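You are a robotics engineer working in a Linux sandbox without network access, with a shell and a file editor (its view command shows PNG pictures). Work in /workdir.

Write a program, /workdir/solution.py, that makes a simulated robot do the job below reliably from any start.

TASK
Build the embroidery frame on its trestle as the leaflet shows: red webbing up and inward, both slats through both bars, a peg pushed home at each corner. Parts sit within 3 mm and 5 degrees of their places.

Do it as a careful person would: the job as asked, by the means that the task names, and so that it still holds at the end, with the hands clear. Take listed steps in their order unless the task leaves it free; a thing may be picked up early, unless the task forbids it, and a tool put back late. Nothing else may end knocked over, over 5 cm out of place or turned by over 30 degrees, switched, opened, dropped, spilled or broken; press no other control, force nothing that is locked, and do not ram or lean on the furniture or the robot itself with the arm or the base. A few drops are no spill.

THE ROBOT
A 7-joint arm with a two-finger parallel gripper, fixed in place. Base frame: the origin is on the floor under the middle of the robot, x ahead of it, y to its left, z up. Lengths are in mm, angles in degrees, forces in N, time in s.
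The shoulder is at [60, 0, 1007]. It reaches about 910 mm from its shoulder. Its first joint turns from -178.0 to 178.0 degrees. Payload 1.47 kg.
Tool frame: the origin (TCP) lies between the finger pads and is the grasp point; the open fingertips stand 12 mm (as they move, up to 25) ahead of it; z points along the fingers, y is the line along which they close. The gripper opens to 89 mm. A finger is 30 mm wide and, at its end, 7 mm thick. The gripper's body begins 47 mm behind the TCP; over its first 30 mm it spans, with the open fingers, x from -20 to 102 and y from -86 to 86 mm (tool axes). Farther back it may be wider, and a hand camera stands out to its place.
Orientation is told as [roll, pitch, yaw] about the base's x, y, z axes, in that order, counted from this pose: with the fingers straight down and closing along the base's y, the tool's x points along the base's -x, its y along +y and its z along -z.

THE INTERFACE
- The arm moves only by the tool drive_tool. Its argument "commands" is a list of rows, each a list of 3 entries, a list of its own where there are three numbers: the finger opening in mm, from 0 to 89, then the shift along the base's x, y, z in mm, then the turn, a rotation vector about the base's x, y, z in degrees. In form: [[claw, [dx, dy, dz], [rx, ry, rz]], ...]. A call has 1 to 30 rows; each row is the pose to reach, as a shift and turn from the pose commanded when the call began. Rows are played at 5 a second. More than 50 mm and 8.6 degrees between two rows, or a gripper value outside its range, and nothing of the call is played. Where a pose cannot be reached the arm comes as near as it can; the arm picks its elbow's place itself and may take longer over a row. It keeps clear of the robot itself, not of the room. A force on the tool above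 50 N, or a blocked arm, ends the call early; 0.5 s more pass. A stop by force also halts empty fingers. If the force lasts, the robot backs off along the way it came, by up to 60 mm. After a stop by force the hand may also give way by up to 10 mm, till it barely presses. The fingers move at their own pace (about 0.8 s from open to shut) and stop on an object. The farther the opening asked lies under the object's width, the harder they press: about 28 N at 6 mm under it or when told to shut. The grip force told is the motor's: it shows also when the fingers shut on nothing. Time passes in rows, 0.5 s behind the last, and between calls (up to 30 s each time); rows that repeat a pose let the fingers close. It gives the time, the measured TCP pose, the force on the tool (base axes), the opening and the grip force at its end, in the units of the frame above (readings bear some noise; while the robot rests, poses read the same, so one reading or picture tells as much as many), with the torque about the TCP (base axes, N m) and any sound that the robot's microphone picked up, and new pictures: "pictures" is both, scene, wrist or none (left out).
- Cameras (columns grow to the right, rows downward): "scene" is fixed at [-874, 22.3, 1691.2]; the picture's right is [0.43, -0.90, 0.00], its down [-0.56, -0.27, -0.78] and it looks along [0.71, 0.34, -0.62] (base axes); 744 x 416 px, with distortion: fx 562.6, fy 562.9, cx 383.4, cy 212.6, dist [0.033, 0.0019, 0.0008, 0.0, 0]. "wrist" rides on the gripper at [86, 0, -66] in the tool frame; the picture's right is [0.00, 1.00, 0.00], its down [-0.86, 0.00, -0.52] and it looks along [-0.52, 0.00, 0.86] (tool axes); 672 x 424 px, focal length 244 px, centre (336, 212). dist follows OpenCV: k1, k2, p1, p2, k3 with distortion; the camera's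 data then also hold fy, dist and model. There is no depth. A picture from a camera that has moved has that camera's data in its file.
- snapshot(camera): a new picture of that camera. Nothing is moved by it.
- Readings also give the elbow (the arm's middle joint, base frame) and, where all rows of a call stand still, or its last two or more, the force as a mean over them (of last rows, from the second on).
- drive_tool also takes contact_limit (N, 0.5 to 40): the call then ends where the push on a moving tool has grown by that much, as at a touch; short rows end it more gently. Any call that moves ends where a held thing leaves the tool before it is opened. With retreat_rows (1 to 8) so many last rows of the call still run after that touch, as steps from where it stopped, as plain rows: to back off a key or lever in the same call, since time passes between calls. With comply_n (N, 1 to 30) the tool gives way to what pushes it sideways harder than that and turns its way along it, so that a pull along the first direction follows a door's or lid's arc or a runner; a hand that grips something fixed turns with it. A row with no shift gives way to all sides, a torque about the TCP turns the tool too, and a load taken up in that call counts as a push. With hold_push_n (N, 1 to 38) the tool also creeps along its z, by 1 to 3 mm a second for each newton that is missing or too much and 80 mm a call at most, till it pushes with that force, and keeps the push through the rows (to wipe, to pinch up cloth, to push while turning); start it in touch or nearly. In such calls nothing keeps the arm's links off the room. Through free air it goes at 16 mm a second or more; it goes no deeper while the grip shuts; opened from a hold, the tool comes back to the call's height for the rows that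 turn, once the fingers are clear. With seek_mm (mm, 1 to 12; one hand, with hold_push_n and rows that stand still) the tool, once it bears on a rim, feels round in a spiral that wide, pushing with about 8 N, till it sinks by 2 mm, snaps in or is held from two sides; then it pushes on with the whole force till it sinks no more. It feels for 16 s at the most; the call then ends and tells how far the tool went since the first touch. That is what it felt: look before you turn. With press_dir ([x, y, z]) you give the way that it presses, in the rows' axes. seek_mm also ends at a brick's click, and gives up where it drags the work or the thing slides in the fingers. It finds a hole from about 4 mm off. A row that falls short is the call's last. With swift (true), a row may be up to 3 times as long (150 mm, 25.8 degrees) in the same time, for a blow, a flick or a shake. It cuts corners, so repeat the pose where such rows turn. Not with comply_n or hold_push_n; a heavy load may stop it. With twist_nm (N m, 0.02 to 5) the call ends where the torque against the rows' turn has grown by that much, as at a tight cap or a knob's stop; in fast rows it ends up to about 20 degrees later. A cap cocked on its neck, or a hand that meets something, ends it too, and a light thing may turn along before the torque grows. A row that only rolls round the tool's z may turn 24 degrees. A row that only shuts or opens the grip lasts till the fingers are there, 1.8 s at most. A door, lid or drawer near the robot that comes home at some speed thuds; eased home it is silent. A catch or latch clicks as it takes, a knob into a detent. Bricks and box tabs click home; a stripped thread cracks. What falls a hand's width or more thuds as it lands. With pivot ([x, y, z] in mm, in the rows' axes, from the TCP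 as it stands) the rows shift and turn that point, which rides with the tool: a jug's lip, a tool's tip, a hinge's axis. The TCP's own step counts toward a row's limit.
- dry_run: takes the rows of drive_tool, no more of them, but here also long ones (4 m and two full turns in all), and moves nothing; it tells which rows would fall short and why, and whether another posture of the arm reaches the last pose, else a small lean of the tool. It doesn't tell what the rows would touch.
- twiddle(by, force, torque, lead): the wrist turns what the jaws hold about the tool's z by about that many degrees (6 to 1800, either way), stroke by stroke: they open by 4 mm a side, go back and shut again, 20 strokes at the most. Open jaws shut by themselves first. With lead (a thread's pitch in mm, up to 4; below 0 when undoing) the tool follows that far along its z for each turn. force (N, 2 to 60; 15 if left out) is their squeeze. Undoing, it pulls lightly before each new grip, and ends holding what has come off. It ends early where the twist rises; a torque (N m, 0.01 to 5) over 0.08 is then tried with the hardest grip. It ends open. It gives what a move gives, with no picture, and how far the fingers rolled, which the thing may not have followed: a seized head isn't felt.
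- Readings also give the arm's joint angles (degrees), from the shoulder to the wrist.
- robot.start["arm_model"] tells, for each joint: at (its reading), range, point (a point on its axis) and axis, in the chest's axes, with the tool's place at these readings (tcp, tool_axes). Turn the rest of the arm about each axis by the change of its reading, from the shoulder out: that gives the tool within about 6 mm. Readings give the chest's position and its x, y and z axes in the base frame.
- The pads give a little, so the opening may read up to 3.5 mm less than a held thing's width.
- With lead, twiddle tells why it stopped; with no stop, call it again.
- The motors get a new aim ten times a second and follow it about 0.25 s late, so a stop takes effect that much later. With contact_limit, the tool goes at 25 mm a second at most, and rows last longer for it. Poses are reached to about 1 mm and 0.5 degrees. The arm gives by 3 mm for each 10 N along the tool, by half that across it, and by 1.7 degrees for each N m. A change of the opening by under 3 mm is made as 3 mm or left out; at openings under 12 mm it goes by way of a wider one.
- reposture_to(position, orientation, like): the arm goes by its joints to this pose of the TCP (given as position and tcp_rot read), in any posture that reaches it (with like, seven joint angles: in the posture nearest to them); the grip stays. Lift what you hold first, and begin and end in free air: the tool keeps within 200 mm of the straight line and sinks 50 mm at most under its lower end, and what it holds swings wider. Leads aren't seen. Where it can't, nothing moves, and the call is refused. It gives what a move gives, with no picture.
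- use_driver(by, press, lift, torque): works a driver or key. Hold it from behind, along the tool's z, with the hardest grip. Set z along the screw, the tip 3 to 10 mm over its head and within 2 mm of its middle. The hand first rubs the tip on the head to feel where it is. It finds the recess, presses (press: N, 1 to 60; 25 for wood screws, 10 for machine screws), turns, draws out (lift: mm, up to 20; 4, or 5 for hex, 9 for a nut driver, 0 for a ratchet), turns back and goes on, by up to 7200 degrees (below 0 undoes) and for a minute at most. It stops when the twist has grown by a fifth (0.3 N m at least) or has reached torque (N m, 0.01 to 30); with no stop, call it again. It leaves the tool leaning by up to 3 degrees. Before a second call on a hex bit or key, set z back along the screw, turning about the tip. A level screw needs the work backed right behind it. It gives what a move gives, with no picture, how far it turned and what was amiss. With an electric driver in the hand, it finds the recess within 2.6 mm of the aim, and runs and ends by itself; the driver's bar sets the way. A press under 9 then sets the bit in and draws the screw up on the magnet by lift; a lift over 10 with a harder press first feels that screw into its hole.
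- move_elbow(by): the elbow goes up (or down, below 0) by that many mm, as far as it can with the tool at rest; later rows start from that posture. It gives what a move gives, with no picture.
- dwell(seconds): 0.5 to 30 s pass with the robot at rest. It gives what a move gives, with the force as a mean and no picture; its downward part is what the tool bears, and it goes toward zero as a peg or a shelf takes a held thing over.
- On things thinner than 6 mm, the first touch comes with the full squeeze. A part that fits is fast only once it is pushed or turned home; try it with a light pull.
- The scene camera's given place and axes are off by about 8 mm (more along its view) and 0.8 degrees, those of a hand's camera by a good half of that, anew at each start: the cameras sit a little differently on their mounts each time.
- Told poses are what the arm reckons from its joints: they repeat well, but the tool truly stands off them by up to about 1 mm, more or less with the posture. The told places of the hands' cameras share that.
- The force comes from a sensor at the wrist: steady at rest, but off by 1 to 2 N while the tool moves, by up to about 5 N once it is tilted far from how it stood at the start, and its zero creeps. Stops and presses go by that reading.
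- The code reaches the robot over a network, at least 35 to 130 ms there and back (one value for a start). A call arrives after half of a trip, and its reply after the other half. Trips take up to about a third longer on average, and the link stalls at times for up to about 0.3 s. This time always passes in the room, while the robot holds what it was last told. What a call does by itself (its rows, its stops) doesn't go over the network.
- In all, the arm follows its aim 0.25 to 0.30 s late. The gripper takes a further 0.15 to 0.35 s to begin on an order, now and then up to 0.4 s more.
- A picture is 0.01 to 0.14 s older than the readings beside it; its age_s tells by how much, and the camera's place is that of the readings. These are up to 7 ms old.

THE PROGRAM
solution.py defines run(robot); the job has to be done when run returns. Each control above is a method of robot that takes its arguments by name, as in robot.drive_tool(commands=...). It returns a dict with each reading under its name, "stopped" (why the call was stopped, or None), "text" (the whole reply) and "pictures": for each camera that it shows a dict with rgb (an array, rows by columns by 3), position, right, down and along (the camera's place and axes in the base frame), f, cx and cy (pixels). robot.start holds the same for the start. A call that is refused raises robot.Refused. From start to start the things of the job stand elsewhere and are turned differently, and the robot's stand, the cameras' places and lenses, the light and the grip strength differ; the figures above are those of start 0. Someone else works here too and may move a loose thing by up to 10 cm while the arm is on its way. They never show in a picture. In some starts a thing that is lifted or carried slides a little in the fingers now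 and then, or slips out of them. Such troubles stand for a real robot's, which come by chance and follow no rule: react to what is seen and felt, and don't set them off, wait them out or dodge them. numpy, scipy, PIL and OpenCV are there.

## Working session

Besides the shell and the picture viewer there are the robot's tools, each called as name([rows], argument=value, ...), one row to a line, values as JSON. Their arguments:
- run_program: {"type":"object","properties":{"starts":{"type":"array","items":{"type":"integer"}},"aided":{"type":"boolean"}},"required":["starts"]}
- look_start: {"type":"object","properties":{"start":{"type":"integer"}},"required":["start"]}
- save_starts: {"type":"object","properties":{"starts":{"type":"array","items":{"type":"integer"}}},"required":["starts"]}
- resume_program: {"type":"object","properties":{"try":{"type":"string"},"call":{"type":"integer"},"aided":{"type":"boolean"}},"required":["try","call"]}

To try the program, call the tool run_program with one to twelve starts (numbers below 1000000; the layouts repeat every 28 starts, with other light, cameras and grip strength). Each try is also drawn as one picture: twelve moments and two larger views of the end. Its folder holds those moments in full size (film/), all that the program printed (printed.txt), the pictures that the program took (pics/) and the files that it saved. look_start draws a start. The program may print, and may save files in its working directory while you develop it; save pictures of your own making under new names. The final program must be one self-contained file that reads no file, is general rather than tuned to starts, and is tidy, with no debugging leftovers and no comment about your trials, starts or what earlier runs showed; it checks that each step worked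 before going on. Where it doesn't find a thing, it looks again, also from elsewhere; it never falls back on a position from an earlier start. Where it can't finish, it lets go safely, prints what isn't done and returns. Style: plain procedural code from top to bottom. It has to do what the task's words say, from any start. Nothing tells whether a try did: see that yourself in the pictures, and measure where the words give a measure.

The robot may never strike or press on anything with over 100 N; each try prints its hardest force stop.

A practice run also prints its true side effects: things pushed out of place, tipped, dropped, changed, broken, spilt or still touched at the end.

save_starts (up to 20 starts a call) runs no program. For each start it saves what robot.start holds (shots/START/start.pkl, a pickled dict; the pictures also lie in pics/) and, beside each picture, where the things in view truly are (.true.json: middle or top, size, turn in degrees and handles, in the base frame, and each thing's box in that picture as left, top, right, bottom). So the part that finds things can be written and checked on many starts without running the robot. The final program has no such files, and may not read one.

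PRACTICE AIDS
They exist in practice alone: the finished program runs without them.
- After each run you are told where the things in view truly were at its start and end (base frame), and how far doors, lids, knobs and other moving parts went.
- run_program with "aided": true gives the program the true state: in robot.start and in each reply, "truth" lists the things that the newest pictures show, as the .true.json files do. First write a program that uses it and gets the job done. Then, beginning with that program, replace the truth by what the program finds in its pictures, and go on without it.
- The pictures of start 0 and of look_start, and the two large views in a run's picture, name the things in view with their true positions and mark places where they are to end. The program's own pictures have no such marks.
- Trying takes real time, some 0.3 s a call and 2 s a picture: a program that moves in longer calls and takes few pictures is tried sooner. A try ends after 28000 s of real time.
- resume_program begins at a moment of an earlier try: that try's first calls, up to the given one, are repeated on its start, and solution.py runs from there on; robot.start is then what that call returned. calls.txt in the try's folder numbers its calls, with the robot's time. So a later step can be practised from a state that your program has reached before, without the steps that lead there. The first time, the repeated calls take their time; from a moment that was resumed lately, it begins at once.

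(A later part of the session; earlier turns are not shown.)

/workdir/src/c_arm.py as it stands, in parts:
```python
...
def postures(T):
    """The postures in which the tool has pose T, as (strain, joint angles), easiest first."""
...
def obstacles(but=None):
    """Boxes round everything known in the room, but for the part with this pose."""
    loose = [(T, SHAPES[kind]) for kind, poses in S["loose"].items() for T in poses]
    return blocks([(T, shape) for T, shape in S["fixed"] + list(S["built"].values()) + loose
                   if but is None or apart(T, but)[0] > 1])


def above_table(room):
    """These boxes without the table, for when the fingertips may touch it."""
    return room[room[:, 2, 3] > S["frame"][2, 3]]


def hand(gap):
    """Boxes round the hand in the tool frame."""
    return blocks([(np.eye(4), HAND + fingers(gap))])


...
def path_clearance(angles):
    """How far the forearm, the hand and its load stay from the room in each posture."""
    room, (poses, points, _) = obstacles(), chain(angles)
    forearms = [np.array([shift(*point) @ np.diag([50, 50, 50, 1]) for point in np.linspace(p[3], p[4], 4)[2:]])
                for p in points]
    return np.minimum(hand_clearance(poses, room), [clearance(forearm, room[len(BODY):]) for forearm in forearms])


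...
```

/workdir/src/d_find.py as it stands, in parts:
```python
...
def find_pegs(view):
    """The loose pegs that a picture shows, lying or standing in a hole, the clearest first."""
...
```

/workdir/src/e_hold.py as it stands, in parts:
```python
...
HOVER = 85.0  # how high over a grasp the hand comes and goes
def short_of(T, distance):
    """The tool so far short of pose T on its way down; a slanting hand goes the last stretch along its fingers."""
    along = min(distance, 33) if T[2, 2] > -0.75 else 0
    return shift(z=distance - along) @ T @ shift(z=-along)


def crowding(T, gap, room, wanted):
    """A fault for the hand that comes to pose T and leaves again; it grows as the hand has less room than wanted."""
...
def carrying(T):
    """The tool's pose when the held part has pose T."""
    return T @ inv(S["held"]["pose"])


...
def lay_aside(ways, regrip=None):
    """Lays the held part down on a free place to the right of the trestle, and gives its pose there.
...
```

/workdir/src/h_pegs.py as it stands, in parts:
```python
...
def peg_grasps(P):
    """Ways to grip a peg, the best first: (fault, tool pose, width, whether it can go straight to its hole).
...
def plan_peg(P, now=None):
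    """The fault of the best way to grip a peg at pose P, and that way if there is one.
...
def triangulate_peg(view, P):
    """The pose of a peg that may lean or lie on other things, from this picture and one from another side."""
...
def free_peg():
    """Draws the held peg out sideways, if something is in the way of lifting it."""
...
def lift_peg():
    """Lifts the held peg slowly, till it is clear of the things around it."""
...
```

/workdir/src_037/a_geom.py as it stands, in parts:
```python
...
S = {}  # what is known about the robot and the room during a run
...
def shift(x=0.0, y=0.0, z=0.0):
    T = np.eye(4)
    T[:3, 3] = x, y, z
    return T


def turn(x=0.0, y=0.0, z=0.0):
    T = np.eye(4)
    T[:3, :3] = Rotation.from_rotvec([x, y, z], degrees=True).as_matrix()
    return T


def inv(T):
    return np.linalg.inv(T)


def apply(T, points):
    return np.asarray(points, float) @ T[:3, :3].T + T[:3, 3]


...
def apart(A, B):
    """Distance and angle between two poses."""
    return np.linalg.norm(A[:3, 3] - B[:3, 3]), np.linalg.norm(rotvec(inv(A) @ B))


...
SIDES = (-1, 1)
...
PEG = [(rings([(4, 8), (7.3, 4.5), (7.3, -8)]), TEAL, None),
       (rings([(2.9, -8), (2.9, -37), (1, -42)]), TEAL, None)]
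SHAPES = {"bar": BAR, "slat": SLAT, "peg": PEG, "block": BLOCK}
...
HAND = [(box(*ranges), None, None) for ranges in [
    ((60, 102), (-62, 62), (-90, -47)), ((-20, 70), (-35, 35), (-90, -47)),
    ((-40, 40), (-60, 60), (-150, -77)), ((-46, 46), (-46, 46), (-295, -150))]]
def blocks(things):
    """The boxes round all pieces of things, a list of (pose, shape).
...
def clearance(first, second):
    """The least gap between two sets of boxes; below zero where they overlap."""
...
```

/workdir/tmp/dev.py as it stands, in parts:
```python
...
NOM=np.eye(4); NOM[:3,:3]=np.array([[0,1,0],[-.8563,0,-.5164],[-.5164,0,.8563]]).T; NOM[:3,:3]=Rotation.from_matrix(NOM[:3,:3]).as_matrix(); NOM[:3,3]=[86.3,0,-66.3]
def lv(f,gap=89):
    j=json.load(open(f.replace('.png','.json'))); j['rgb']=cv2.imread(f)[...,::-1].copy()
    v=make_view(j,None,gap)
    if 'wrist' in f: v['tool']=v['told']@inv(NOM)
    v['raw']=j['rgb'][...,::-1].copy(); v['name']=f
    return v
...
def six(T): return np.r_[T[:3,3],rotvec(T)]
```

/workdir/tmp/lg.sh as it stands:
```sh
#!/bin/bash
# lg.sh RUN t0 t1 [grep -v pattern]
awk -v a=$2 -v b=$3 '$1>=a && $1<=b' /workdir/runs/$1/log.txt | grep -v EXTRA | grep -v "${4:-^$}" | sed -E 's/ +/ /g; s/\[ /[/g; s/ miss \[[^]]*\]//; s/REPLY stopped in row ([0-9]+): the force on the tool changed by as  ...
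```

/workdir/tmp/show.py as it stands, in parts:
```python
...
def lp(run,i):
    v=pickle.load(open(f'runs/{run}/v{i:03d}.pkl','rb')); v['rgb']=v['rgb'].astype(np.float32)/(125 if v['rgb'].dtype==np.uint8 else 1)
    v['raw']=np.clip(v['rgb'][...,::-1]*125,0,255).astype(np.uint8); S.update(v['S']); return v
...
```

```bash
cd /workdir && cat > tmp/q7.py <<'E'
exec(open('/workdir/tmp/show.py').read().split("if __name__")[0])
def trial(P):
    F=inv(S['frame'])
    print('tri',(F@P)[:3,3].round(1),'axis',(F@P)[:3,2].round(2))
    S['loose']['peg']=[T for T in S['loose']['peg'] if apart(T,P)[0]>14]+[P]
    t=time.time(); fault,plan=plan_peg(P); print('plan',round(fault,1),plan[1:],round(time.time()-t,1))
    grasp,gap,width,direct=plan
    T=P@grasp; print('tool',(F@T)[:3,3].round(0),(F@T)[:3,2].round(2))
    S['tool']=T; S['gap']=width-.4
    S['held']={'kind':'peg','shape':PEG,'pose':inv(T)@P,'width':S['gap'],'from':P}
    S['loose']['peg'].pop()
    def mv(T,limit=None,step=0):
        S['tool']=T; S['joints']=postures(T)[0][1]; print(' move',(F@T)[:3,3].round(0),S['joints'].round(0)); return True
    def rp(T,q):
        S['tool']=T; S['joints']=q; print('  rp',(F@T)[:3,3].round(0),(F@T)[:3,2].round(2),q.round(0),path_clearance(q[None]).round(0))
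    globals().update(move=mv,reposture=rp,withdraw=lambda g: None)
    free_peg(); lift_peg()
    t=time.time()
    ways = [(raised / 6, turn(x=side * (90 + raised)), 0) for side in SIDES for raised in (0, 35)]
    G=lay_aside(ways, lambda P: peg_grasps(P)[0][1]); print('laid',(F@G)[:3,3].round(0),(F@G)[:3,2].round(2),'tool',(F@carrying(G))[:3,2].round(2),(F@carrying(G))[:3,0].round(2),round(time.time()-t,1))
w=lp('039_start35',106); v=lp('039_start35',105)
S['built']={k:(T,SHAPES[k.split()[-1]]) for k,(T,_) in S['built'].items()}
S['loose']['peg']=find_pegs(v)
P=min(S['loose']['peg'],key=lambda T: np.linalg.norm((inv(S['frame'])@T)[:2,3]-[254,16]))
look_at=lambda P,e: w
trial(triangulate_peg(v,P))
n=max(int(f[1:4]) for f in os.listdir('runs/038_start1013') if f[0]=='v')
v=lp('038_start1013',n); NOM[:]=inv(v['tool'])@v['told']
S['built']={k:(T,SHAPES[k.split()[-1]]) for k,(T,_) in S['built'].items()}
del S['built']['near left peg']; S['loose']['peg']=[]
views=[lv('runs/037_start1013/pics/%d_wrist.png'%i,g) for i,g in ((445,89),(447,89),(450,27),(452,27))]
P=find_pegs(views[0])[0]
look_at=lambda P,e: views[1]
trial(triangulate_peg(views[0],P))
E
python3 tmp/q7.py
```

```text
tri [253.1  15.8   5.9] axis [-0.01  0.   -1.  ]
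plan 4.5 (27, 15, False) 0.2
tool [243.  21.  25.] [-0. -0. -1.]
 move [243.  21.  27.] [ 59.  29.  -1. 113.   1.  38. -94.]
 move [243.  21.  87.] [ 59.  23.  -1. 111.   0.  46. -94.]
  rp [244.  12.  87.] [-0.08  0.04 -1.  ] [ 56.  22.  -0. 112.   7.  47. -99.] [44.]
  rp [246.   5.  89.] [-0.16  0.09 -0.98] [  53.   21.    0.  113.   14.   48. -103.] [45.]
  rp [246.  -4.  89.] [-0.23  0.15 -0.96] [  50.   21.    1.  114.   21.   49. -108.] [44.]
  rp [248. -10.  91.] [-0.3   0.22 -0.93] [  47.   20.    1.  116.   28.   50. -112.] [45.]
  rp [248. -19.  92.] [-0.35  0.29 -0.89] [  44.   20.    2.  117.   35.   51. -117.] [45.]
  rp [250. -26.  94.] [-0.39  0.38 -0.84] [  41.   19.    2.  119.   42.   53. -121.] [47.]
  rp [250. -34.  94.] [-0.42  0.46 -0.78] [  38.   19.    2.  121.   49.   54. -126.] [47.]
  rp [252. -40.  96.] [-0.43  0.54 -0.72] [  35.   19.    3.  123.   56.   56. -130.] [49.]
  rp [254. -58.  98.] [-0.41  0.7  -0.58] [  29.   18.    3.  128.   69.   59. -140.] [58.]
 move [254. -58.  43.] [  29.   26.    4.  127.   73.   57. -147.]
 move [254. -58.  27.] [  29.   29.    4.  126.   74.   56. -149.]
laid [250. -50.   9.] [-0.41  0.71 -0.57] tool [-0.41  0.7  -0.58] [-0.29  0.5   0.81] 19.0
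tri [280.7  38.6   8.1] axis [ 0. -0. -1.]
plan 0.2 (27, 15, np.False_) 0.1
tool [283.  38.  30.] [-0.29  0.11 -0.95]
 move [283.  38.  32.] [19. 42.  3. 91. 21. 50. 74.]
 move [283.  38.  92.] [19. 36.  3. 90. 20. 56. 76.]
  rp [273.  32.  92.] [-0.17 -0.01 -0.99] [24. 37.  1. 88. 10. 60. 87.] [61.]
  rp [264.  26.  92.] [-0.02 -0.11 -0.99] [28. 37.  0. 86. -1. 63. 98.] [60.]
  rp [254.  20.  92.] [ 0.15 -0.2  -0.97] [ 34.  38.  -1.  85. -12.  67. 109.] [61.]
  rp [245.  14.  92.] [ 0.34 -0.27 -0.9 ] [ 39.  39.  -1.  84. -22.  72. 120.] [63.]
  rp [236.   8.  93.] [ 0.52 -0.3  -0.8 ] [ 44.  41.  -2.  84. -32.  76. 131.] [64.]
 move [236.   8.  38.] [ 46.  46.  -5.  84. -31.  71. 133.]
 move [236.   8.  22.] [ 45.  48.  -4.  84. -31.  69. 134.]
laid [250.   0.   9.] [ 0.71 -0.41 -0.57] tool [ 0.52 -0.3  -0.8 ] [ 0.69 -0.4   0.6 ] 38.9
```

run_program(starts=[100,101,102,103,104,105,106,107,108,109,110,111], aided=true)

```text
start 100: the program ran to its end; ended at 698 s after 435 calls; force stops 0; side effects: none; picture: runs/040_start100/film.png
truly, at the start (base frame, mm): frame bar middle [475.0, 366.0, 755.0], turned -43.0 degrees; frame slat middle [79.0, 712.0, 755.0], turned 42.0 degrees; frame bar middle [537.0, 321.0, 755.0], turned -41.0 degrees; frame slat middle [121.0, 665.0, 755.0], turned 42.0 degrees; corner peg middle [499.0, 104.0, 747.0], turned -154.0 degrees; corner peg middle [603.0, 146.0, 747.0], turned 151.0 degrees; corner peg middle [630.0, 264.0, 770.0], turned -38.0 degrees; corner peg middle [708.0, 165.0, 747.0], turned 163.0 degrees; slat rest middle [100.0, 689.0, 746.0], turned -48.0 degrees
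truly, at the end (base frame, mm): frame bar middle [269.0, 560.0, 789.0], turned -45.0 degrees; frame slat middle [414.0, 556.0, 787.0], turned 135.0 degrees; frame bar middle [418.0, 411.0, 789.0], turned 135.0 degrees; frame slat middle [273.0, 415.0, 787.0], turned -45.0 degrees; corner peg middle [336.0, 634.0, 793.0], turned -136.0 degrees; corner peg middle [195.0, 493.0, 793.0], turned 11.0 degrees; corner peg middle [492.0, 479.0, 793.0], turned -137.0 degrees; corner peg middle [351.0, 338.0, 793.0], turned 0.0 degrees; slat rest middle [100.0, 688.0, 746.0], turned -49.0 degrees; leaflet middle [640.0, 670.0, 873.0], turned -30.0 degrees; corner peg block middle [616.0, 246.0, 755.0], turned -38.0 degrees
The frame is built.
calls 436 looks 83 cpu 82 []

start 101: the program ran to its end; ended at 695 s after 452 calls; force stops 0; side effects: none; picture: runs/040_start101/film.png
truly, at the start (base frame, mm): frame bar middle [585.0, 397.0, 755.0], turned -41.0 degrees; frame slat middle [217.0, 657.0, 755.0], turned 27.0 degrees; frame bar middle [655.0, 322.0, 755.0], turned -39.0 degrees; frame slat middle [246.0, 600.0, 755.0], turned 27.0 degrees; corner peg middle [628.0, 91.0, 747.0], turned -118.0 degrees; corner peg middle [565.0, 139.0, 747.0], turned -82.0 degrees; corner peg middle [713.0, 96.0, 747.0], turned 7.0 degrees; corner peg middle [785.0, 308.0, 747.0], turned 57.0 degrees; slat rest middle [231.0, 629.0, 746.0], turned -63.0 degrees
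truly, at the end (base frame, mm): frame bar middle [340.0, 560.0, 789.0], turned -45.0 degrees; frame slat middle [485.0, 556.0, 787.0], turned -45.0 degrees; frame bar middle [489.0, 411.0, 789.0], turned 135.0 degrees; frame slat middle [344.0, 415.0, 787.0], turned -45.0 degrees; corner peg middle [408.0, 634.0, 793.0], turned 90.0 degrees; corner peg middle [266.0, 493.0, 793.0], turned 81.0 degrees; corner peg middle [563.0, 478.0, 793.0], turned 173.0 degrees; corner peg middle [422.0, 338.0, 793.0], turned -169.0 degrees; slat rest middle [231.0, 629.0, 746.0], turned -63.0 degrees; leaflet middle [722.0, 649.0, 873.0], turned -48.0 degrees; corner peg block middle [683.0, 216.0, 755.0], turned -45.0 degrees
Trying again: the bar is no longer where it was
The frame is built.
calls 453 looks 82 cpu 58 ['48']

start 102: the program ran to its end; ended at 637 s after 399 calls; force stops 0; side effects: none; picture: runs/040_start102/film.png
truly, at the start (base frame, mm): frame bar middle [441.0, 289.0, 755.0], turned -41.0 degrees; frame slat middle [60.0, 677.0, 755.0], turned 36.0 degrees; frame bar middle [516.0, 259.0, 755.0], turned -49.0 degrees; frame slat middle [98.0, 626.0, 755.0], turned 36.0 degrees; corner peg middle [580.0, 57.0, 747.0], turned 108.0 degrees; corner peg middle [629.0, 211.0, 770.0], turned -52.0 degrees; corner peg middle [664.0, 238.0, 770.0], turned -52.0 degrees; corner peg middle [513.0, 161.0, 747.0], turned 2.0 degrees; slat rest middle [79.0, 651.0, 746.0], turned -54.0 degrees
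truly, at the end (base frame, mm): frame bar middle [383.0, 375.0, 789.0], turned 135.0 degrees; frame slat middle [379.0, 521.0, 787.0], turned 135.0 degrees; frame bar middle [234.0, 525.0, 789.0], turned -45.0 degrees; frame slat middle [238.0, 380.0, 787.0], turned -45.0 degrees; corner peg middle [160.0, 458.0, 793.0], turned 60.0 degrees; corner peg middle [457.0, 442.0, 793.0], turned -135.0 degrees; corner peg middle [301.0, 598.0, 793.0], turned 11.0 degrees; corner peg middle [316.0, 301.0, 793.0], turned -111.0 degrees; slat rest middle [79.0, 651.0, 746.0], turned -54.0 degrees; leaflet middle [609.0, 619.0, 873.0], turned -33.0 degrees
The frame is built.
calls 400 looks 76 cpu 26 []

start 103: the program ran to its end; ended at 743 s after 457 calls; force stops 0; side effects: none; picture: runs/040_start103/film.png
truly, at the start (base frame, mm): frame bar middle [514.0, 311.0, 755.0], turned -41.0 degrees; frame slat middle [182.0, 627.0, 755.0], turned 51.0 degrees; frame bar middle [571.0, 252.0, 755.0], turned -52.0 degrees; frame slat middle [232.0, 587.0, 755.0], turned 51.0 degrees; corner peg middle [669.0, 71.0, 747.0], turned 60.0 degrees; corner peg middle [470.0, 97.0, 747.0], turned -123.0 degrees; corner peg middle [597.0, 186.0, 747.0], turned 145.0 degrees; corner peg middle [802.0, 215.0, 747.0], turned 12.0 degrees; corner peg block middle [648.0, 181.0, 755.0], turned -45.0 degrees
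truly, at the end (base frame, mm): frame bar middle [305.0, 525.0, 789.0], turned -45.0 degrees; frame slat middle [450.0, 521.0, 787.0], turned 135.0 degrees; frame bar middle [454.0, 376.0, 789.0], turned 135.0 degrees; frame slat middle [309.0, 379.0, 787.0], turned 135.0 degrees; corner peg middle [371.0, 599.0, 793.0], turned 70.0 degrees; corner peg middle [527.0, 443.0, 793.0], turned -45.0 degrees; corner peg middle [231.0, 458.0, 793.0], turned -117.0 degrees; corner peg middle [387.0, 302.0, 793.0], turned -54.0 degrees; slat rest middle [207.0, 607.0, 746.0], turned -39.0 degrees; leaflet middle [657.0, 636.0, 873.0], turned -33.0 degrees; corner peg block middle [648.0, 181.0, 755.0], turned -45.0 degrees
Trying again: the peg has slipped out of the fingers
The frame is built.
calls 458 looks 82 cpu 58 ['639']

start 104: the program ran to its end; ended at 791 s after 499 calls; force stops 0; side effects: none; picture: runs/040_start104/film.png
truly, at the start (base frame, mm): frame bar middle [565.0, 379.0, 755.0], turned -57.0 degrees; frame slat middle [216.0, 640.0, 755.0], turned 39.0 degrees; frame bar middle [633.0, 318.0, 755.0], turned -45.0 degrees; frame slat middle [257.0, 591.0, 755.0], turned 39.0 degrees; corner peg middle [479.0, 140.0, 747.0], turned 119.0 degrees; corner peg middle [672.0, 61.0, 747.0], turned 153.0 degrees; corner peg middle [605.0, 208.0, 747.0], turned -34.0 degrees; corner peg middle [799.0, 230.0, 747.0], turned -82.0 degrees; corner peg block middle [648.0, 181.0, 755.0], turned -45.0 degrees
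truly, at the end (base frame, mm): frame bar middle [305.0, 525.0, 789.0], turned -45.0 degrees; frame slat middle [450.0, 521.0, 787.0], turned 135.0 degrees; frame bar middle [454.0, 376.0, 789.0], turned 135.0 degrees; frame slat middle [309.0, 379.0, 787.0], turned -45.0 degrees; corner peg middle [527.0, 443.0, 793.0], turned -105.0 degrees; corner peg middle [372.0, 599.0, 793.0], turned 74.0 degrees; corner peg middle [231.0, 458.0, 793.0], turned 148.0 degrees; corner peg middle [386.0, 302.0, 793.0], turned -93.0 degrees; slat rest middle [237.0, 615.0, 746.0], turned -51.0 degrees; leaflet middle [526.0, 768.0, 873.0], turned -54.0 degrees; corner peg block middle [648.0, 181.0, 755.0], turned -45.0 degrees
Trying again: the bar has slipped out of the fingers
Trying again: the peg has slipped out of the fingers
Trying again: the peg has slipped out of the fingers
The frame is built.
calls 500 looks 91 cpu 57 ['97', '346', '702']

start 105: the program ran to its end; ended at 715 s after 444 calls; force stops 0; side effects: none; picture: runs/040_start105/film.png
truly, at the start (base frame, mm): frame bar middle [476.0, 312.0, 755.0], turned 142.0 degrees; frame slat middle [92.0, 684.0, 755.0], turned 70.0 degrees; frame bar middle [548.0, 280.0, 755.0], turned -45.0 degrees; frame slat middle [152.0, 663.0, 755.0], turned 70.0 degrees; corner peg middle [538.0, 120.0, 747.0], turned -115.0 degrees; corner peg middle [695.0, 183.0, 747.0], turned 129.0 degrees; corner peg middle [626.0, 251.0, 770.0], turned -51.0 degrees; corner peg middle [743.0, 358.0, 747.0], turned 84.0 degrees; corner peg block middle [608.0, 237.0, 755.0], turned -51.0 degrees; leaflet middle [588.0, 680.0, 873.0], turned -31.0 degrees
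truly, at the end (base frame, mm): frame bar middle [418.0, 411.0, 789.0], turned 135.0 degrees; frame slat middle [414.0, 556.0, 787.0], turned 135.0 degrees; frame bar middle [269.0, 560.0, 789.0], turned -45.0 degrees; frame slat middle [274.0, 415.0, 787.0], turned -45.0 degrees; corner peg middle [336.0, 635.0, 793.0], turned -134.0 degrees; corner peg middle [352.0, 337.0, 793.0], turned 25.0 degrees; corner peg middle [492.0, 479.0, 793.0], turned -159.0 degrees; corner peg middle [196.0, 493.0, 793.0], turned -14.0 degrees; slat rest middle [123.0, 673.0, 746.0], turned -20.0 degrees; leaflet middle [588.0, 680.0, 873.0], turned -31.0 degrees; corner peg block middle [608.0, 237.0, 755.0], turned -51.0 degrees
The frame is built.
calls 445 looks 83 cpu 89 []

start 106: the program ran to its end; ended at 840 s after 553 calls; force stops 0; side effects: none; picture: runs/040_start106/film.png
truly, at the start (base frame, mm): frame bar middle [201.0, 456.0, 755.0], turned 12.0 degrees; frame slat middle [-345.0, 484.0, 755.0], turned 78.0 degrees; frame bar middle [295.0, 525.0, 755.0], turned -4.0 degrees; frame slat middle [-282.0, 470.0, 755.0], turned 78.0 degrees; corner peg middle [338.0, 328.0, 747.0], turned -13.0 degrees; corner peg middle [471.0, 418.0, 747.0], turned -144.0 degrees; corner peg middle [458.0, 529.0, 747.0], turned 113.0 degrees; corner peg middle [462.0, 679.0, 747.0], turned 66.0 degrees; corner peg block middle [380.0, 486.0, 755.0], turned 0.0 degrees
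truly, at the end (base frame, mm): frame bar middle [105.0, 486.0, 789.0], turned -180.0 degrees; frame slat middle [0.0, 587.0, 787.0], turned 0.0 degrees; frame bar middle [-105.0, 487.0, 789.0], turned 0.0 degrees; frame slat middle [0.0, 387.0, 787.0], turned -180.0 degrees; corner peg middle [110.0, 387.0, 793.0], turned -60.0 degrees; corner peg middle [110.0, 587.0, 793.0], turned -107.0 degrees; corner peg middle [-110.0, 587.0, 793.0], turned -73.0 degrees; corner peg middle [-110.0, 387.0, 793.0], turned -104.0 degrees; slat rest middle [-314.0, 477.0, 746.0], turned -12.0 degrees; leaflet middle [57.0, 824.0, 873.0], turned 10.0 degrees; corner peg block middle [380.0, 486.0, 755.0], turned 0.0 degrees
Trying again: the arm finds no clear way
The frame is built.
calls 488 looks 90 cpu 117 ['286']

start 107: the program ran to its end; ended at 716 s after 476 calls; force stops 0; side effects: none; picture: runs/040_start107/film.png
truly, at the start (base frame, mm): frame bar middle [515.0, 331.0, 755.0], turned 122.0 degrees; frame slat middle [180.0, 690.0, 755.0], turned 49.0 degrees; frame bar middle [546.0, 225.0, 755.0], turned -44.0 degrees; frame slat middle [228.0, 648.0, 755.0], turned 49.0 degrees; corner peg middle [541.0, 58.0, 747.0], turned -163.0 degrees; corner peg middle [613.0, 86.0, 747.0], turned 116.0 degrees; corner peg middle [729.0, 143.0, 747.0], turned 1.0 degrees; corner peg block middle [619.0, 180.0, 755.0], turned -39.0 degrees
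truly, at the end (base frame, mm): frame bar middle [418.0, 340.0, 789.0], turned 135.0 degrees; frame slat middle [415.0, 486.0, 787.0], turned 135.0 degrees; frame bar middle [269.0, 489.0, 789.0], turned -45.0 degrees; frame slat middle [273.0, 344.0, 787.0], turned -45.0 degrees; corner peg middle [493.0, 408.0, 793.0], turned 62.0 degrees; corner peg middle [337.0, 563.0, 793.0], turned 98.0 degrees; corner peg middle [195.0, 423.0, 793.0], turned 149.0 degrees; corner peg middle [352.0, 266.0, 793.0], turned 2.0 degrees; slat rest middle [204.0, 669.0, 746.0], turned -41.0 degrees; corner peg block middle [619.0, 180.0, 755.0], turned -39.0 degrees; leaflet middle [548.0, 732.0, 873.0], turned -46.0 degrees
Trying again: the peg has slipped out of the fingers
The frame is built.
calls 477 looks 86 cpu 57 ['482']

start 108: the program ran to its end; ended at 1151 s after 674 calls; force stops 0; side effects: none; picture: runs/040_start108/film.png
truly, at the start (base frame, mm): frame bar middle [235.0, 611.0, 755.0], turned -17.0 degrees; frame slat middle [-254.0, 594.0, 755.0], turned 104.0 degrees; frame bar middle [342.0, 565.0, 755.0], turned 0.0 degrees; frame slat middle [-192.0, 609.0, 755.0], turned 104.0 degrees; corner peg middle [493.0, 473.0, 747.0], turned -92.0 degrees; corner peg middle [500.0, 551.0, 747.0], turned 146.0 degrees; corner peg middle [392.0, 602.0, 747.0], turned -13.0 degrees; corner peg middle [472.0, 680.0, 747.0], turned -130.0 degrees; slat rest middle [-223.0, 602.0, 746.0], turned 14.0 degrees
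truly, at the end (base frame, mm): frame bar middle [155.0, 587.0, 789.0], turned -180.0 degrees; frame slat middle [50.0, 687.0, 787.0], turned 0.0 degrees; frame bar middle [-55.0, 586.0, 789.0], turned 0.0 degrees; corner peg middle [160.0, 686.0, 793.0], turned 137.0 degrees; corner peg middle [-60.0, 687.0, 793.0], turned -120.0 degrees; corner peg middle [472.0, 680.0, 747.0], turned -130.0 degrees; corner peg block middle [430.0, 586.0, 755.0], turned 0.0 degrees; cotton reel middle [620.0, 946.0, 768.0], turned 0.0 degrees; cotton reel middle [550.0, 996.0, 768.0], turned 0.0 degrees
Trying again: the peg is no longer where it was
Trying again: a peg is out of reach
Trying again: a peg is out of reach
Trying again: a peg is out of reach
Trying again: a peg is out of reach
Trying again: a peg is out of reach
Trying again: a peg is out of reach
Trying again: a peg is out of reach
Trying again: a peg is out of reach
Trying again: a peg is out of reach
Trying again: a peg is out of reach
Trying again: a peg is out of reach
Trying again: a peg is out of reach
Not seen in place: near left peg.
calls 675 looks 144 cpu 244 ['321', '704', '749', '789', '821', '852', '895', '926', '966', '1008', '1051', '1092', '1137']

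start 109: the program ran to its end; ended at 1349 s after 913 calls; force stops 0; side effects: hw pin0 on the floor; picture: runs/040_start109/film.png
truly, at the start (base frame, mm): frame bar middle [266.0, 573.0, 755.0], turned -179.0 degrees; frame slat middle [-220.0, 545.0, 755.0], turned 113.0 degrees; frame bar middle [331.0, 515.0, 755.0], turned -1.0 degrees; frame slat middle [-161.0, 570.0, 755.0], turned 113.0 degrees; corner peg middle [529.0, 452.0, 747.0], turned -146.0 degrees; corner peg middle [536.0, 639.0, 747.0], turned 96.0 degrees; corner peg middle [351.0, 563.0, 747.0], turned 174.0 degrees; corner peg middle [377.0, 667.0, 747.0], turned -6.0 degrees; corner peg block middle [419.0, 512.0, 755.0], turned -4.0 degrees
truly, at the end (base frame, mm): frame bar middle [155.0, 536.0, 789.0], turned -180.0 degrees; frame slat middle [50.0, 636.0, 787.0], turned -180.0 degrees; frame bar middle [-55.0, 536.0, 789.0], turned 0.0 degrees; frame slat middle [51.0, 436.0, 787.0], turned -180.0 degrees; corner peg middle [160.0, 437.0, 793.0], turned -96.0 degrees; corner peg middle [-60.0, 636.0, 793.0], turned 168.0 degrees; corner peg middle [160.0, 637.0, 793.0], turned -137.0 degrees
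Trying again: the bar has slipped out of the fingers
Trying again: the bar has slipped out of the fingers
Trying again: the peg is no longer where it was
Trying again: the peg has slipped out of the fingers
Trying again: no loose peg is to be seen
Trying again: no loose peg is to be seen
Trying again: no loose peg is to be seen
Trying again: no loose peg is to be seen
Trying again: no loose peg is to be seen
Trying again: no loose peg is to be seen
Trying again: no loose peg is to be seen
Trying again: no loose peg is to be seen
Trying again: no loose peg is to be seen
Trying again: no loose peg is to be seen
Trying again: no loose peg is to be seen
Trying again: no loose peg is to be seen
Not seen in place: near left peg.
calls 914 looks 208 cpu 89 ['56', '136', '443', '488', '758', '810', '864', '919', '971', '1025', '1079', '1135', '1187', '1240', '1292', '1346']

start 110: the program ran to its end; ended at 769 s after 480 calls; force stops 0; side effects: none; picture: runs/040_start110/film.png
truly, at the start (base frame, mm): frame bar middle [536.0, 316.0, 755.0], turned 128.0 degrees; frame slat middle [138.0, 672.0, 755.0], turned 62.0 degrees; frame bar middle [647.0, 305.0, 755.0], turned 131.0 degrees; frame slat middle [195.0, 641.0, 755.0], turned 62.0 degrees; corner peg middle [627.0, 14.0, 747.0], turned 153.0 degrees; corner peg middle [703.0, 100.0, 747.0], turned -151.0 degrees; corner peg middle [509.0, 127.0, 747.0], turned -178.0 degrees; corner peg middle [745.0, 277.0, 747.0], turned -177.0 degrees; corner peg block middle [612.0, 146.0, 755.0], turned -45.0 degrees
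truly, at the end (base frame, mm): frame bar middle [418.0, 340.0, 789.0], turned 135.0 degrees; frame slat middle [415.0, 485.0, 787.0], turned 135.0 degrees; frame bar middle [270.0, 489.0, 789.0], turned -45.0 degrees; frame slat middle [273.0, 344.0, 787.0], turned -45.0 degrees; corner peg middle [492.0, 407.0, 793.0], turned 30.0 degrees; corner peg middle [337.0, 563.0, 793.0], turned 76.0 degrees; corner peg middle [195.0, 422.0, 793.0], turned 45.0 degrees; corner peg middle [351.0, 267.0, 793.0], turned -30.0 degrees; slat rest middle [166.0, 657.0, 746.0], turned -28.0 degrees; leaflet middle [523.0, 725.0, 873.0], turned -48.0 degrees; corner peg block middle [612.0, 146.0, 755.0], turned -45.0 degrees
Trying again: the bar is no longer where it was
The frame is built.
calls 481 looks 89 cpu 67 ['51']

start 111: the program ran to its end; ended at 839 s after 564 calls; force stops 0; side effects: none; picture: runs/040_start111/film.png
truly, at the start (base frame, mm): frame bar middle [224.0, 396.0, 755.0], turned 10.0 degrees; frame slat middle [-283.0, 493.0, 755.0], turned 108.0 degrees; frame bar middle [331.0, 442.0, 755.0], turned -1.0 degrees; frame slat middle [-222.0, 512.0, 755.0], turned 108.0 degrees; corner peg middle [437.0, 278.0, 764.0], turned -54.0 degrees; corner peg middle [399.0, 360.0, 764.0], turned 91.0 degrees; corner peg middle [526.0, 472.0, 747.0], turned 138.0 degrees; corner peg middle [422.0, 489.0, 747.0], turned -116.0 degrees; corner peg block middle [427.0, 343.0, 755.0], turned -18.0 degrees
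truly, at the end (base frame, mm): frame bar middle [-55.0, 437.0, 789.0], turned 0.0 degrees; frame slat middle [50.0, 536.0, 787.0], turned 0.0 degrees; frame bar middle [155.0, 436.0, 789.0], turned 180.0 degrees; frame slat middle [50.0, 336.0, 787.0], turned 0.0 degrees; corner peg middle [-59.0, 337.0, 793.0], turned 21.0 degrees; corner peg middle [160.0, 337.0, 793.0], turned 1.0 degrees; corner peg middle [160.0, 536.0, 793.0], turned -104.0 degrees; corner peg middle [-60.0, 537.0, 793.0], turned -40.0 degrees; leaflet middle [113.0, 745.0, 873.0], turned 5.0 degrees; slat rest middle [-252.0, 503.0, 746.0], turned 18.0 degrees; corner peg block middle [427.0, 343.0, 755.0], turned -18.0 degrees
Trying again: the arm finds no clear way
Trying again: the peg is no longer where it was
Trying again: the peg is no longer where it was
Trying again: the peg is no longer where it was
The frame is built.
calls 510 looks 97 cpu 63 ['248', '356', '688', '730']
```

```bash
cd /workdir && W=190 tmp/lg.sh 040_start109 470 500 | grep -v "find_p" | head -50; echo; W=190 tmp/lg.sh 040_start108 660 750 | grep -v " fit \|reposture" | head -30
```

```text
 470 look 68 tool [428.21 -112.46 105.27 23.24 10.02 -132.89] gap 88.3
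 470 fit block [68] share 0.84 [368.17 -24.23 14.72 0.08 0.03 176.3 ] moved [0.04 0.11 0.16 -0.01 0. 0.02]
 470 fit peg [68] share 1.00 [469.43 -70.86 7.47 33.1 -107.94 -107.82] moved [0.01 -0.01 -0.02 0.02 0.02 0. ]
 470 plan_peg 1.4 [469. -71. 7. 33. -108. -108.] ((27, 15, np.True_), 'tilt 18', 'skew -0')
 472 claw 27 26.9 F [-0.2 0.3 -0.2]
 474 reposture [468.75 -69.6 112.4 ] [50 49 2 65 -19 73 -66] like off 1.0
 474 look 69 tool [468.45 -69.3 113.3 -8.84 -16.49 -55.43] gap 26.9
 474 fit peg [69] share 1.00 [470.09 -71.39 7.46 33.08 -107.91 -107.85] moved [-0.25 -0.02 -0.81 -0.03 -0.01 -0. ]
 477 move True limit 4 [468.45 -69.77 61.5 ] [-0.58 0.08 0.19] F [0.1 0.6 0.6] [50 52 2 67 -20 68 -64]
 478 look 70 tool [468.35 -69.87 61.2 -8.86 -16.48 -55.53] gap 26.9
 478 fit peg [70] share 0.91 [470.5 -71.34 7.43 33.15 -107.79 -107.83] moved [-0.37 -0.03 -0.19 -0.05 0.11 0. ]
 481 move True limit 4 [469.75 -70.06 28.6 ] [0.29 -0.25 0.31] F [0.1 0.4 0.6] [50 55 2 68 -21 64 -63]
 482 claw 0 14.9 F [-0.2 0.1 1. ]
 482 PICKED peg 2
 483 move True limit 5 [469.65 -70.26 30.7 ] [0.1 -0.1 -0. ] F [0. 0.1 0.2] [50 54 2 69 -21 64 -63]
 485 move True [469.75 -69.49 90.1 ] [0.1 0.8 -0.6] F [-0.3 0.5 0.2] [50 49 2 67 -20 70 -65]
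 485 easiest 1.49 of 62
 487 reposture [434.71 -51.68 101. ] [47 47 7 69 -14 71 -70] like off 3.0
 488 REPLY the held thing left the tool; the commanded pose is now the measured one | clock: 487.5 position: [485.2, 483.8, 841.4] tcp_rot: [-3.2, -9.4, -52.3] ft_force: [-0.1, 0.5, -0.2] ft
 488 HEARD thud, thud
 488 MISHAP the peg has slipped out of the fingers
 489 HEARD thud, thud, thud
 489 claw 10.0 10.1 F [0.3 0.4 0.3]
 490 move True [435.3 -52.91 150.3 ] [-0.2 -0.3 0.3] F [0. 0.2 0.5] [48 44 7 65 -13 76 -71]
 492 claw 89 88.8 F [-0.1 0.4 0.3]
 492 easiest 1.21 of 89
 493 reposture [275.69 5.4 180.52] [60 26 7 91 -10 60 -46] like off 3.0
 495 reposture [122.24 -9.51 193.8 ] [74 7 6 117 -6 44 -22] like off 3.0
 496 reposture [-0.79 -78.8 187.46] [89 -11 3 143 0 28 1] like off 3.0
 497 look 71 tool [-0.49 -78.3 187.56 15.75 15.85 -89.16] gap 88.8
 497 see_peg (-1, 1) inf
 497 fit trestle [71] share 0.98 [0.1 0.52 -0. 0. 0. 0.03] moved [0.1 0.52 -0. 0. 0. 0.03]
 497 fit bar [71] share 0.78 [-109.89 0.28 47.9 0.08 0.08 0.09] moved [0.01 -0.18 -0.1 0.08 0.08 0.07]
 497 out_of_place left bar 0.32607678481272906
 497 fit trestle [71] share 0.98 [0.1 0.52 -0. 0. 0. 0.03] moved [0.1 0.52 -0. 0. 0. 0.03]
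 497 fit bar [71] share 0.91 [110.53 0.46 48.14 0.23 -0.05 179.96] moved [-0.43 0.1 0.15 -0.03 -0.15 -0.06]
 497 out_of_place right bar 0.6388596502461432
 497 fit trestle [71] share 0.98 [0.1 0.52 -0. 0. 0. 0.03] moved [0.1 0.52 -0. 0. 0. 0.03]
 497 fit slat [71] share 0.94 [0.57 -100.78 47.6 -0.02 -0.05 -0.05] moved [0.42 -1.3 -0.39 -0.02 -0.05 -0.08]
 497 out_of_place near slat 1.5097486690396469
 497 fit trestle [71] share 0.98 [0.1 0.52 -0. 0. 0. 0.03] moved [0.1 0.52 -0. 0. 0. 0.03]
 497 fit slat [71] share 1.00 [-0.01 99.79 47.69 0. 0.08 -0.12] moved [-0.06 -0.72 -0.31 0. 0.08 -0.15]
 497 out_of_place far slat 1.1145083905966313
 497 easiest 1.45 of 83
 499 reposture [-47.52 -89.74 164.25] [110 -9 -10 143 -26 30 46] like off 5.0

 666 move True [90.4 -110.28 117.39] [-1.34 -0.82 -0.54] F [0. 0.7 -0.4] [104 48 -1 84 -46 105 145]
 666 look 79 tool [90.4 -109.98 117.59 -90.15 23.83 125.06] gap 14.4
 667 move True [90.51 -88.28 114.67] [0.28 0.39 -0.1 ] F [-0.2 0.7 -0.5] [104 53 -2 76 -46 108 142]
 668 look 80 tool [90.61 -88.68 114.67 -90.46 24.4 124.38] gap 14.4
 669 move True [89.71 -89.19 110.37] [-0.11 0.36 0.63] F [-0.2 0.8 -0.2] [104 54 -2 75 -46 108 142]
 670 move True [89.81 -89.29 109.27] [-0.05 -0.23 -0.36] F [-0.3 0.8 -0.4] [104 54 -2 75 -46 108 142]
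 674 move True limit 10 [89.88 -89.51 87.37] [0.1 -0.2 0.1] F [-0.2 0.8 -0.3] [104 56 -2 74 -46 107 143]
 675 claw 27 26.4 F [-0.3 0.7 -0.2]
 676 move True [64.5 -74.67 95.99] [-0.67 0.42 -0.42] F [-0.2 0.7 -0.3] [106 60 -2 66 -45 111 141]
 677 move True [65.47 -74.83 149.99] [0.9 -0.2 -0. ] F [-0.1 0.7 -0.7] [106 54 -2 68 -46 114 138]
 677 easiest 0.00 of 36
 679 claw 0 0.0 F [-0.2 0.7 -0.3]
 682 move True [110.14 -99.67 147.15] [0.06 0.26 -0.15] F [-0.4 0.7 0. ] [77 11 1 118 0 52 108]
 682 look 81 tool [110.14 -99.97 147.35 0.11 0.23 149.84] gap 0.0
 682 see_peg (1, -1) -0.0
 684 move True [109.69 -99.51 107.35] [-0.34 0.46 0.06] F [-0.3 0.6 0.3] [77 14 1 120 -1 46 108]
 687 TOUCH row 16
 687 move False limit 30 [110.89 -99.31 101.95] [0.89 0.69 23.65] F [-0.6 -0.9 2.4] [77 15 2 120 0 45 109]
 688 move True [109.54 -99.47 146.45] [-0.54 0.46 -0.85] F [-0.1 0.7 -0.3] [76 10 2 118 0 52 109]
 689 look 82 tool [109.64 -99.67 146.65 0.14 -0.2 149.84] gap 0.0
 689 see_peg (1, -1) 0.3
 690 move True [109.51 -100.03 196.15] [-0.2 -0.4 -0.5] F [-0.2 0.3 -0.2] [76 7 2 114 0 59 109]
 692 claw 89 88.8 F [-0.2 0.3 0. ]
 692 easiest 0.04 of 90
 698 look 83 tool [329.51 -99.46 278.87 23.98 24.22 -87.69] gap 88.8
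 698 find_parts ('block',) [[381, -1, 14, 0, 0, 0]]
 698 find_pegs () [[410, 104, 7, 46, -97, -97]]
 698 plan_peg 28.0 [410. 104. 7. 46. -97. -97.] None
 701 claw 89 88.8 F [-0.4 0.7 -0.4]
 701 easiest 1.20 of 90
```

```bash
cd /workdir && W=170 tmp/lg.sh 040_start106 255 300 | grep -v " fit " | head -40; grep -c . runs/040_start106/calls.txt; grep -i "refus" runs/040_start106/calls.txt | head -5; echo; W=170 tmp/lg.sh 040_start111 235 250 | grep -v " fit " | head -30
```

```text
 255 reposture [65.57 -215.11 312.02] [52 -42 14 138 27 91 -99] like off 1.0
 256 reposture [46.65 -269.63 207.64] [33 -60 21 163 44 94 -126] like off 1.0
 257 look 35 tool [46.55 -269.53 208.14 4.82 30.7 -16.81] gap 88.8
 257 easiest 0.28 of 82
 259 reposture [87.66 -191.49 189.52] [60 -44 16 161 29 56 -68] like off 0.0
 261 reposture [12.79 -78.28 208.64] [86 -28 13 159 15 18 -11] like off 1.0
 262 look 36 tool [12.99 -78.49 208.54 22.52 25.09 -81.21] gap 88.8
 262 easiest 0.75 of 86
 266 reposture [51.43 -47.63 208.34] [80 -21 12 154 13 17 -10] like off 1.0
 267 look 37 tool [51.13 -48.03 208.34 23.89 24.18 -86.2 ] gap 88.8
 267 easiest 1.57 of 80
 269 reposture [-29.03 -21.33 202.19] [89 -9 8 137 26 35 -54] like off 1.0
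 270 reposture [-130.42 -11.4 208.34] [92 4 9 121 38 53 -97] like off 8.0
 271 look 38 tool [-129.92 -11.3 208.24 1.21 31.05 -4.1 ] gap 88.8
 271 find_fallen slat []
 271 easiest 2.33 of 76
 271 NO JOINT WAY [-249.75 -100.45 298.16 -109.8 -109.82 -30.46]
 271 GO_STRAIGHT False
 279 move True limit 10 [-117.71 -40.78 307.16] [0.43 0.06 0.5 ] F [-0.1 -0.4 0.6] [90 -7 9 117 34 66 -91]
 279 GO_STRAIGHT True
 279 NO JOINT WAY [-249.75 -100.45 298.16 -109.8 -109.82 -30.46]
 279 GO_STRAIGHT False
 279 easiest 8.29 of 55
 281 reposture [-154.06 -77.93 315.75] [118 -10 -8 115 16 68 -58] like off 5.0
 282 reposture [-182.79 -98.09 322.35] [150 -11 -28 114 -2 69 -26] like off 6.0
 283 look 39 tool [-183.19 -98.19 322.25 2.01 7.9 -30.02] gap 88.8
 283 find_parts ('block',) []
 283 find_pegs () [[477, 187, 8, 79, 51, 51]]
 283 find_parts ('slat',) [[-345, -2, 15, 0, 0, 78]]
 283 easiest 2.37 of 260
 286 claw 34 34.5 F [-0.2 -0.1 0.1]
 286 NO JOINT WAY [-347.57 -11.59 117.26 112.98 -140.1 -0.02]
 286 GO_STRAIGHT False
 286 GO_STRAIGHT False
 286 NO JOINT WAY [-347.57 -11.59 117.26 112.98 -140.1 -0.02]
 286 GO_STRAIGHT False
 286 MISHAP the arm finds no clear way
 291 claw 44.5 44.5 F [-0.2 -0.1 0.1]
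 292 move True [-183.19 -98.19 322.25] [-0. 0. 0.1] F [-0.1 -0.1 0.2] [150 -11 -27 114 -2 69 -26]
 293 claw 89 88.5 F [-0.1 -0.1 0.1]
487

 239 REPLY None | clock: 238.8 position: [-116.4, 475.9, 1021.1] tcp_rot: [11.1, 12.6, -76.7] ft_force: [0.1, -0.2, 0.4] ft_torque: [0.01, 0.01, 0.02] finger_gap: 34.0 gr
 239 move False limit 10 [-166.93 39.32 280.63] [170.18 -26.75 163.14] F [0.1 -0.2 0.4] [160 -3 -44 114 -18 60 22]
 239 GO_STRAIGHT False
 242 move True limit 10 [-158.58 13.93 306.06] [-1.12 0.31 -0.3 ] F [-0.1 0.1 0.1] [153 -9 -34 115 -21 65 24]
 242 GO_STRAIGHT True
 242 NO JOINT WAY [-337.11 66.08 117.49 -106.12 -145.34 -0.1 ]
 248 REPLY None | clock: 248.2 position: [-127.7, 456.0, 1025.3] tcp_rot: [10.0, 11.2, -76.0] ft_force: [0.0, -0.1, 0.6] ft_torque: [0.0, 0.0, 0.01] finger_gap: 34.0 gras
 248 move False limit 10 [-178.25 19.43 284.82] [158.86 -46.65 167.33] F [0. -0.1 0.6] [153 -5 -34 114 -17 62 22]
 248 GO_STRAIGHT False
 248 MISHAP the arm finds no clear way
 249 claw 44.0 43.9 F [-0.2 -0.2 0.5]
 250 move True [-178.25 19.43 284.82] [0. 0. 0.] F [0. -0.3 0.3] [153 -5 -34 114 -17 62 22]
```

```bash
cd /workdir && cat > tmp/q8.py <<'E'
exec(open('/workdir/tmp/show.py').read().split("if __name__")[0])
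v=lp('040_start108',84); F=inv(S['frame'])
S['built']={k:(T,SHAPES[k.split()[-1]]) for k,(T,_) in S['built'].items()}
P=S['loose']['peg'][0]; print(six(F@P), (F@P)[:3,2], 'r',np.linalg.norm((P[:3,3]-S['arm']['point'][0])[:2]))
others = above_table(obstacles(but=P)); room=np.vstack([others, blocks([(P, PEG)])])
k=0
for fault,T,width,direct in peg_grasps(P):
    ps=postures(T); ps2=postures(short_of(T,HOVER)) if ps else []
    if ps and ps2:
        body,tips=np.split(hand(width+12),[len(HAND)])
        print(round(fault,1),width,'tilt',np.degrees(np.arccos(-T[2,2])).round(0),'strain',round(ps[0][0],1),round(ps2[0][0],1),'crowd',round(crowding(T,width+12,room,3),1),
          [round(clearance(X@body,room),0) for X in (T,T@shift(z=-30),short_of(T,60))],round(clearance(T@tips,room)),round(clearance(short_of(T,30)@tips,room)))
        k+=1
        if k>14: break
E
python3 tmp/q8.py; python3 tmp/show.py 040_start108 1 -83 -84; grep -n "Refused\|refused" -r runs/040_start106/*.txt | head -3; ls runs/040_start106 | head -20
```

```text
[409.61 104.12   6.86  45.54 -97.46 -97.32] [-0.77  0.64 -0.  ] r 799.5978086117398
5.7 50 tilt 20.0 strain 6.0 7.1 crowd 0.0 [np.float64(6.0), np.float64(34.0), np.float64(66.0)] 6 17
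5.7 50 tilt 22.0 strain 2.9 3.3 crowd 0.0 [np.float64(33.0), np.float64(61.0), np.float64(93.0)] 6 17
6.0 50 tilt 30.0 strain 0.2 0.3 crowd 0.0 [np.float64(28.0), np.float64(54.0), np.float64(88.0)] 6 17
6.2 50 tilt 36.0 strain 0.0 0.0 crowd 0.0 [np.float64(23.0), np.float64(48.0), np.float64(83.0)] 5 17
6.5 50 tilt 45.0 strain 0.2 0.4 crowd 31.1 [np.float64(16.0), np.float64(37.0), np.float64(66.0)] -1 1
6.7 50 tilt 45.0 strain 0.2 0.4 crowd 35.2 [np.float64(16.0), np.float64(37.0), np.float64(66.0)] -1 -1
6.7 50 tilt 20.0 strain 7.4 8.6 crowd 0.0 [np.float64(6.0), np.float64(34.0), np.float64(66.0)] 3 12
6.7 50 tilt 22.0 strain 3.8 4.3 crowd 0.0 [np.float64(33.0), np.float64(61.0), np.float64(93.0)] 5 17
6.7 50 tilt 22.0 strain 2.7 3.1 crowd 0.0 [np.float64(33.0), np.float64(61.0), np.float64(93.0)] 3 13
6.8 50 tilt 54.0 strain 2.0 0.6 crowd 97.1 [np.float64(7.0), np.float64(25.0), np.float64(53.0)] -6 -3
7.0 50 tilt 54.0 strain 1.9 0.6 crowd 97.1 [np.float64(7.0), np.float64(25.0), np.float64(53.0)] -6 -5
7.0 50 tilt 30.0 strain 0.4 0.5 crowd 0.0 [np.float64(28.0), np.float64(54.0), np.float64(88.0)] 5 17
7.0 50 tilt 30.0 strain 0.1 0.2 crowd 1.9 [np.float64(28.0), np.float64(54.0), np.float64(88.0)] 2 15
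7.2 50 tilt 62.0 strain 1.8 0.4 crowd 218.5 [np.float64(-5.0), np.float64(9.0), np.float64(37.0)] -12 -9
7.2 50 tilt 36.0 strain 0.1 0.1 crowd 0.0 [np.float64(23.0), np.float64(48.0), np.float64(83.0)] 5 17
calls.txt
film
film.png
fits.pkl
log.txt
pics
printed.txt
solution.py
v001.pkl
v002.pkl
v003.pkl
v004.pkl
v005.pkl
v006.pkl
v007.pkl
v008.pkl
v009.pkl
v010.pkl
v011.pkl
v012.pkl
```

View /workdir/tmp/a.png

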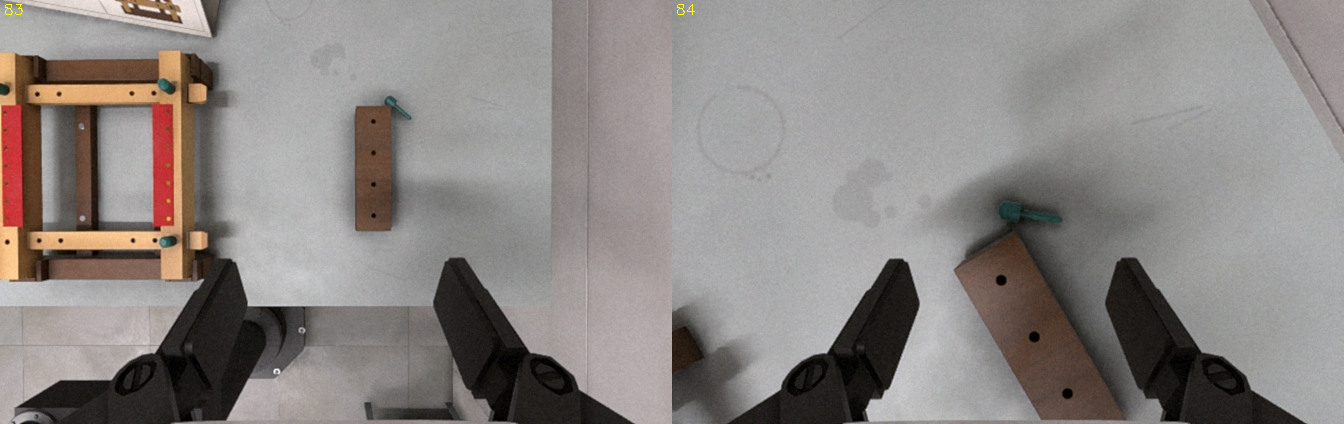

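```bash
cd /workdir && cat > tmp/q8.py <<'E'
exec(open('/workdir/tmp/show.py').read().split("if __name__")[0])
for n in (84,85,86,90):
  v=lp('040_start108',n); F=inv(S['frame'])
  S['built']={k:(T,SHAPES[k.split()[-1]]) for k,(T,_) in S['built'].items()}
  P=S['loose']['peg'][0]; print(six(F@P), 'block',six(F@S['loose']['block'][0]),[ (t['name'],apply(F,t['centre']).round(1)) for t in S['truth'] if 'block' in t['name']])
  others = above_table(obstacles(but=P)); room=np.vstack([others, blocks([(P, PEG)])])
  k=0
  for fault,T,width,direct in peg_grasps(P):
    c=crowding(T,width+12,room,3); h=clearance(T@hand(0),others)
    if c>20 or h<-4: continue
    ps=postures(T); ps2=postures(short_of(T,HOVER)) if ps else []
    if ps and ps2:
        print('  ',round(fault,1),width,'tilt',np.degrees(np.arccos(-T[2,2])).round(0),'strain',round(ps[0][0],1),round(ps2[0][0],1),'crowd',round(c,1),'shut',round(h,1))
        k+=1
        if k>5: break
E
python3 tmp/q8.py; W=200 tmp/lg.sh 040_start108 700 750 | grep -v "reposture" | head -20; cat runs/029_start24/printed.txt
```

```text
[409.61 104.12   6.86  45.54 -97.46 -97.32] block [381.13  -0.67  14.41  -0.07   0.05  -0.02] [('corner peg block', array([378.6,  -1.8,  13.8]))]
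   6.7 50 tilt 22.0 strain 3.8 4.3 crowd 0.0 shut -2.9
[409.45 104.03   6.87  45.31 -97.68 -97.52] block [381.13  -0.67  14.41  -0.07   0.05  -0.02] [('corner peg block', array([378.6,  -1.8,  13.8]))]
   6.7 50 tilt 22.0 strain 3.8 4.3 crowd 0.0 shut -3.1
[409.45 104.03   6.87  45.31 -97.68 -97.52] block [381.13  -0.67  14.41  -0.07   0.05  -0.02] []
   6.7 50 tilt 22.0 strain 3.8 4.3 crowd 0.0 shut -3.1
[409.24 104.11   6.88  45.48 -97.58 -97.36] block [381.03  -0.98  14.4   -0.07   0.06   0.03] [('corner peg block', array([378.6,  -1.8,  13.8]))]
   6.7 50 tilt 22.0 strain 3.8 4.3 crowd 0.0 shut -2.9
 701 claw 89 88.8 F [-0.4 0.7 -0.4]
 701 easiest 1.20 of 90
 704 look 84 tool [389.94 70.21 95.13 32.3 18.54 -116.67] gap 88.8
 704 fit block [84] share 0.46 [380.81 -1.37 14.41 -0.07 0.05 0.09] moved [-0.32 -0.69 0. -0. -0. 0.11]
 704 find_pegs () [[409, 104, 7, 45, -98, -98]]
 704 fit peg [84] share 0.96 [409.45 104.03 6.87 45.31 -97.68 -97.52] moved [-0.01 -0.01 0.03 0.03 -0.02 -0. ]
 704 plan_peg 28.0 [409. 104. 7. 45. -98. -98.] None
 704 plan_peg 8.3 [379. 130. 7. 45. -98. -98.] ((62, 50, False), 'tilt 30', 'skew -80')
 704 plan_peg 7.2 [356. 149. 7. 45. -98. -98.] ((62, 50, False), 'tilt 36', 'skew -80')
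 704 plan_peg 6.8 [325. 175. 7. 45. -98. -98.] ((62, 50, False), 'tilt 45', 'skew -90')
 704 plan_peg 8.0 [440. 78. 7. 45. -98. -98.] ((62, 50, False), 'tilt 30', 'skew -80')
 704 plan_peg 6.1 [463. 59. 7. 45. -98. -98.] ((62, 50, False), 'tilt 30', 'skew -90')
 704 plan_peg 6.1 [494. 33. 7. 45. -98. -98.] ((62, 50, False), 'tilt 30', 'skew -90')
 704 easiest inf of 166
 704 MISHAP a peg is out of reach
 714 claw 89 88.8 F [-0.4 0.6 -0.2]
 715 move True [381.56 56.44 120.96] [-0.63 -0.44 -0.01] F [-0.2 0.7 0. ] [65 42 -6 86 9 20 -6]
 717 move True [382.3 56.86 148.86] [0.7 0.4 -0.6] F [-0.3 0.8 -0.3] [65 40 -6 85 8 24 -5]
 718 claw 89 88.8 F [-0.3 0.7 -0.3]
 718 easiest 1.29 of 90
The frame is built.
```

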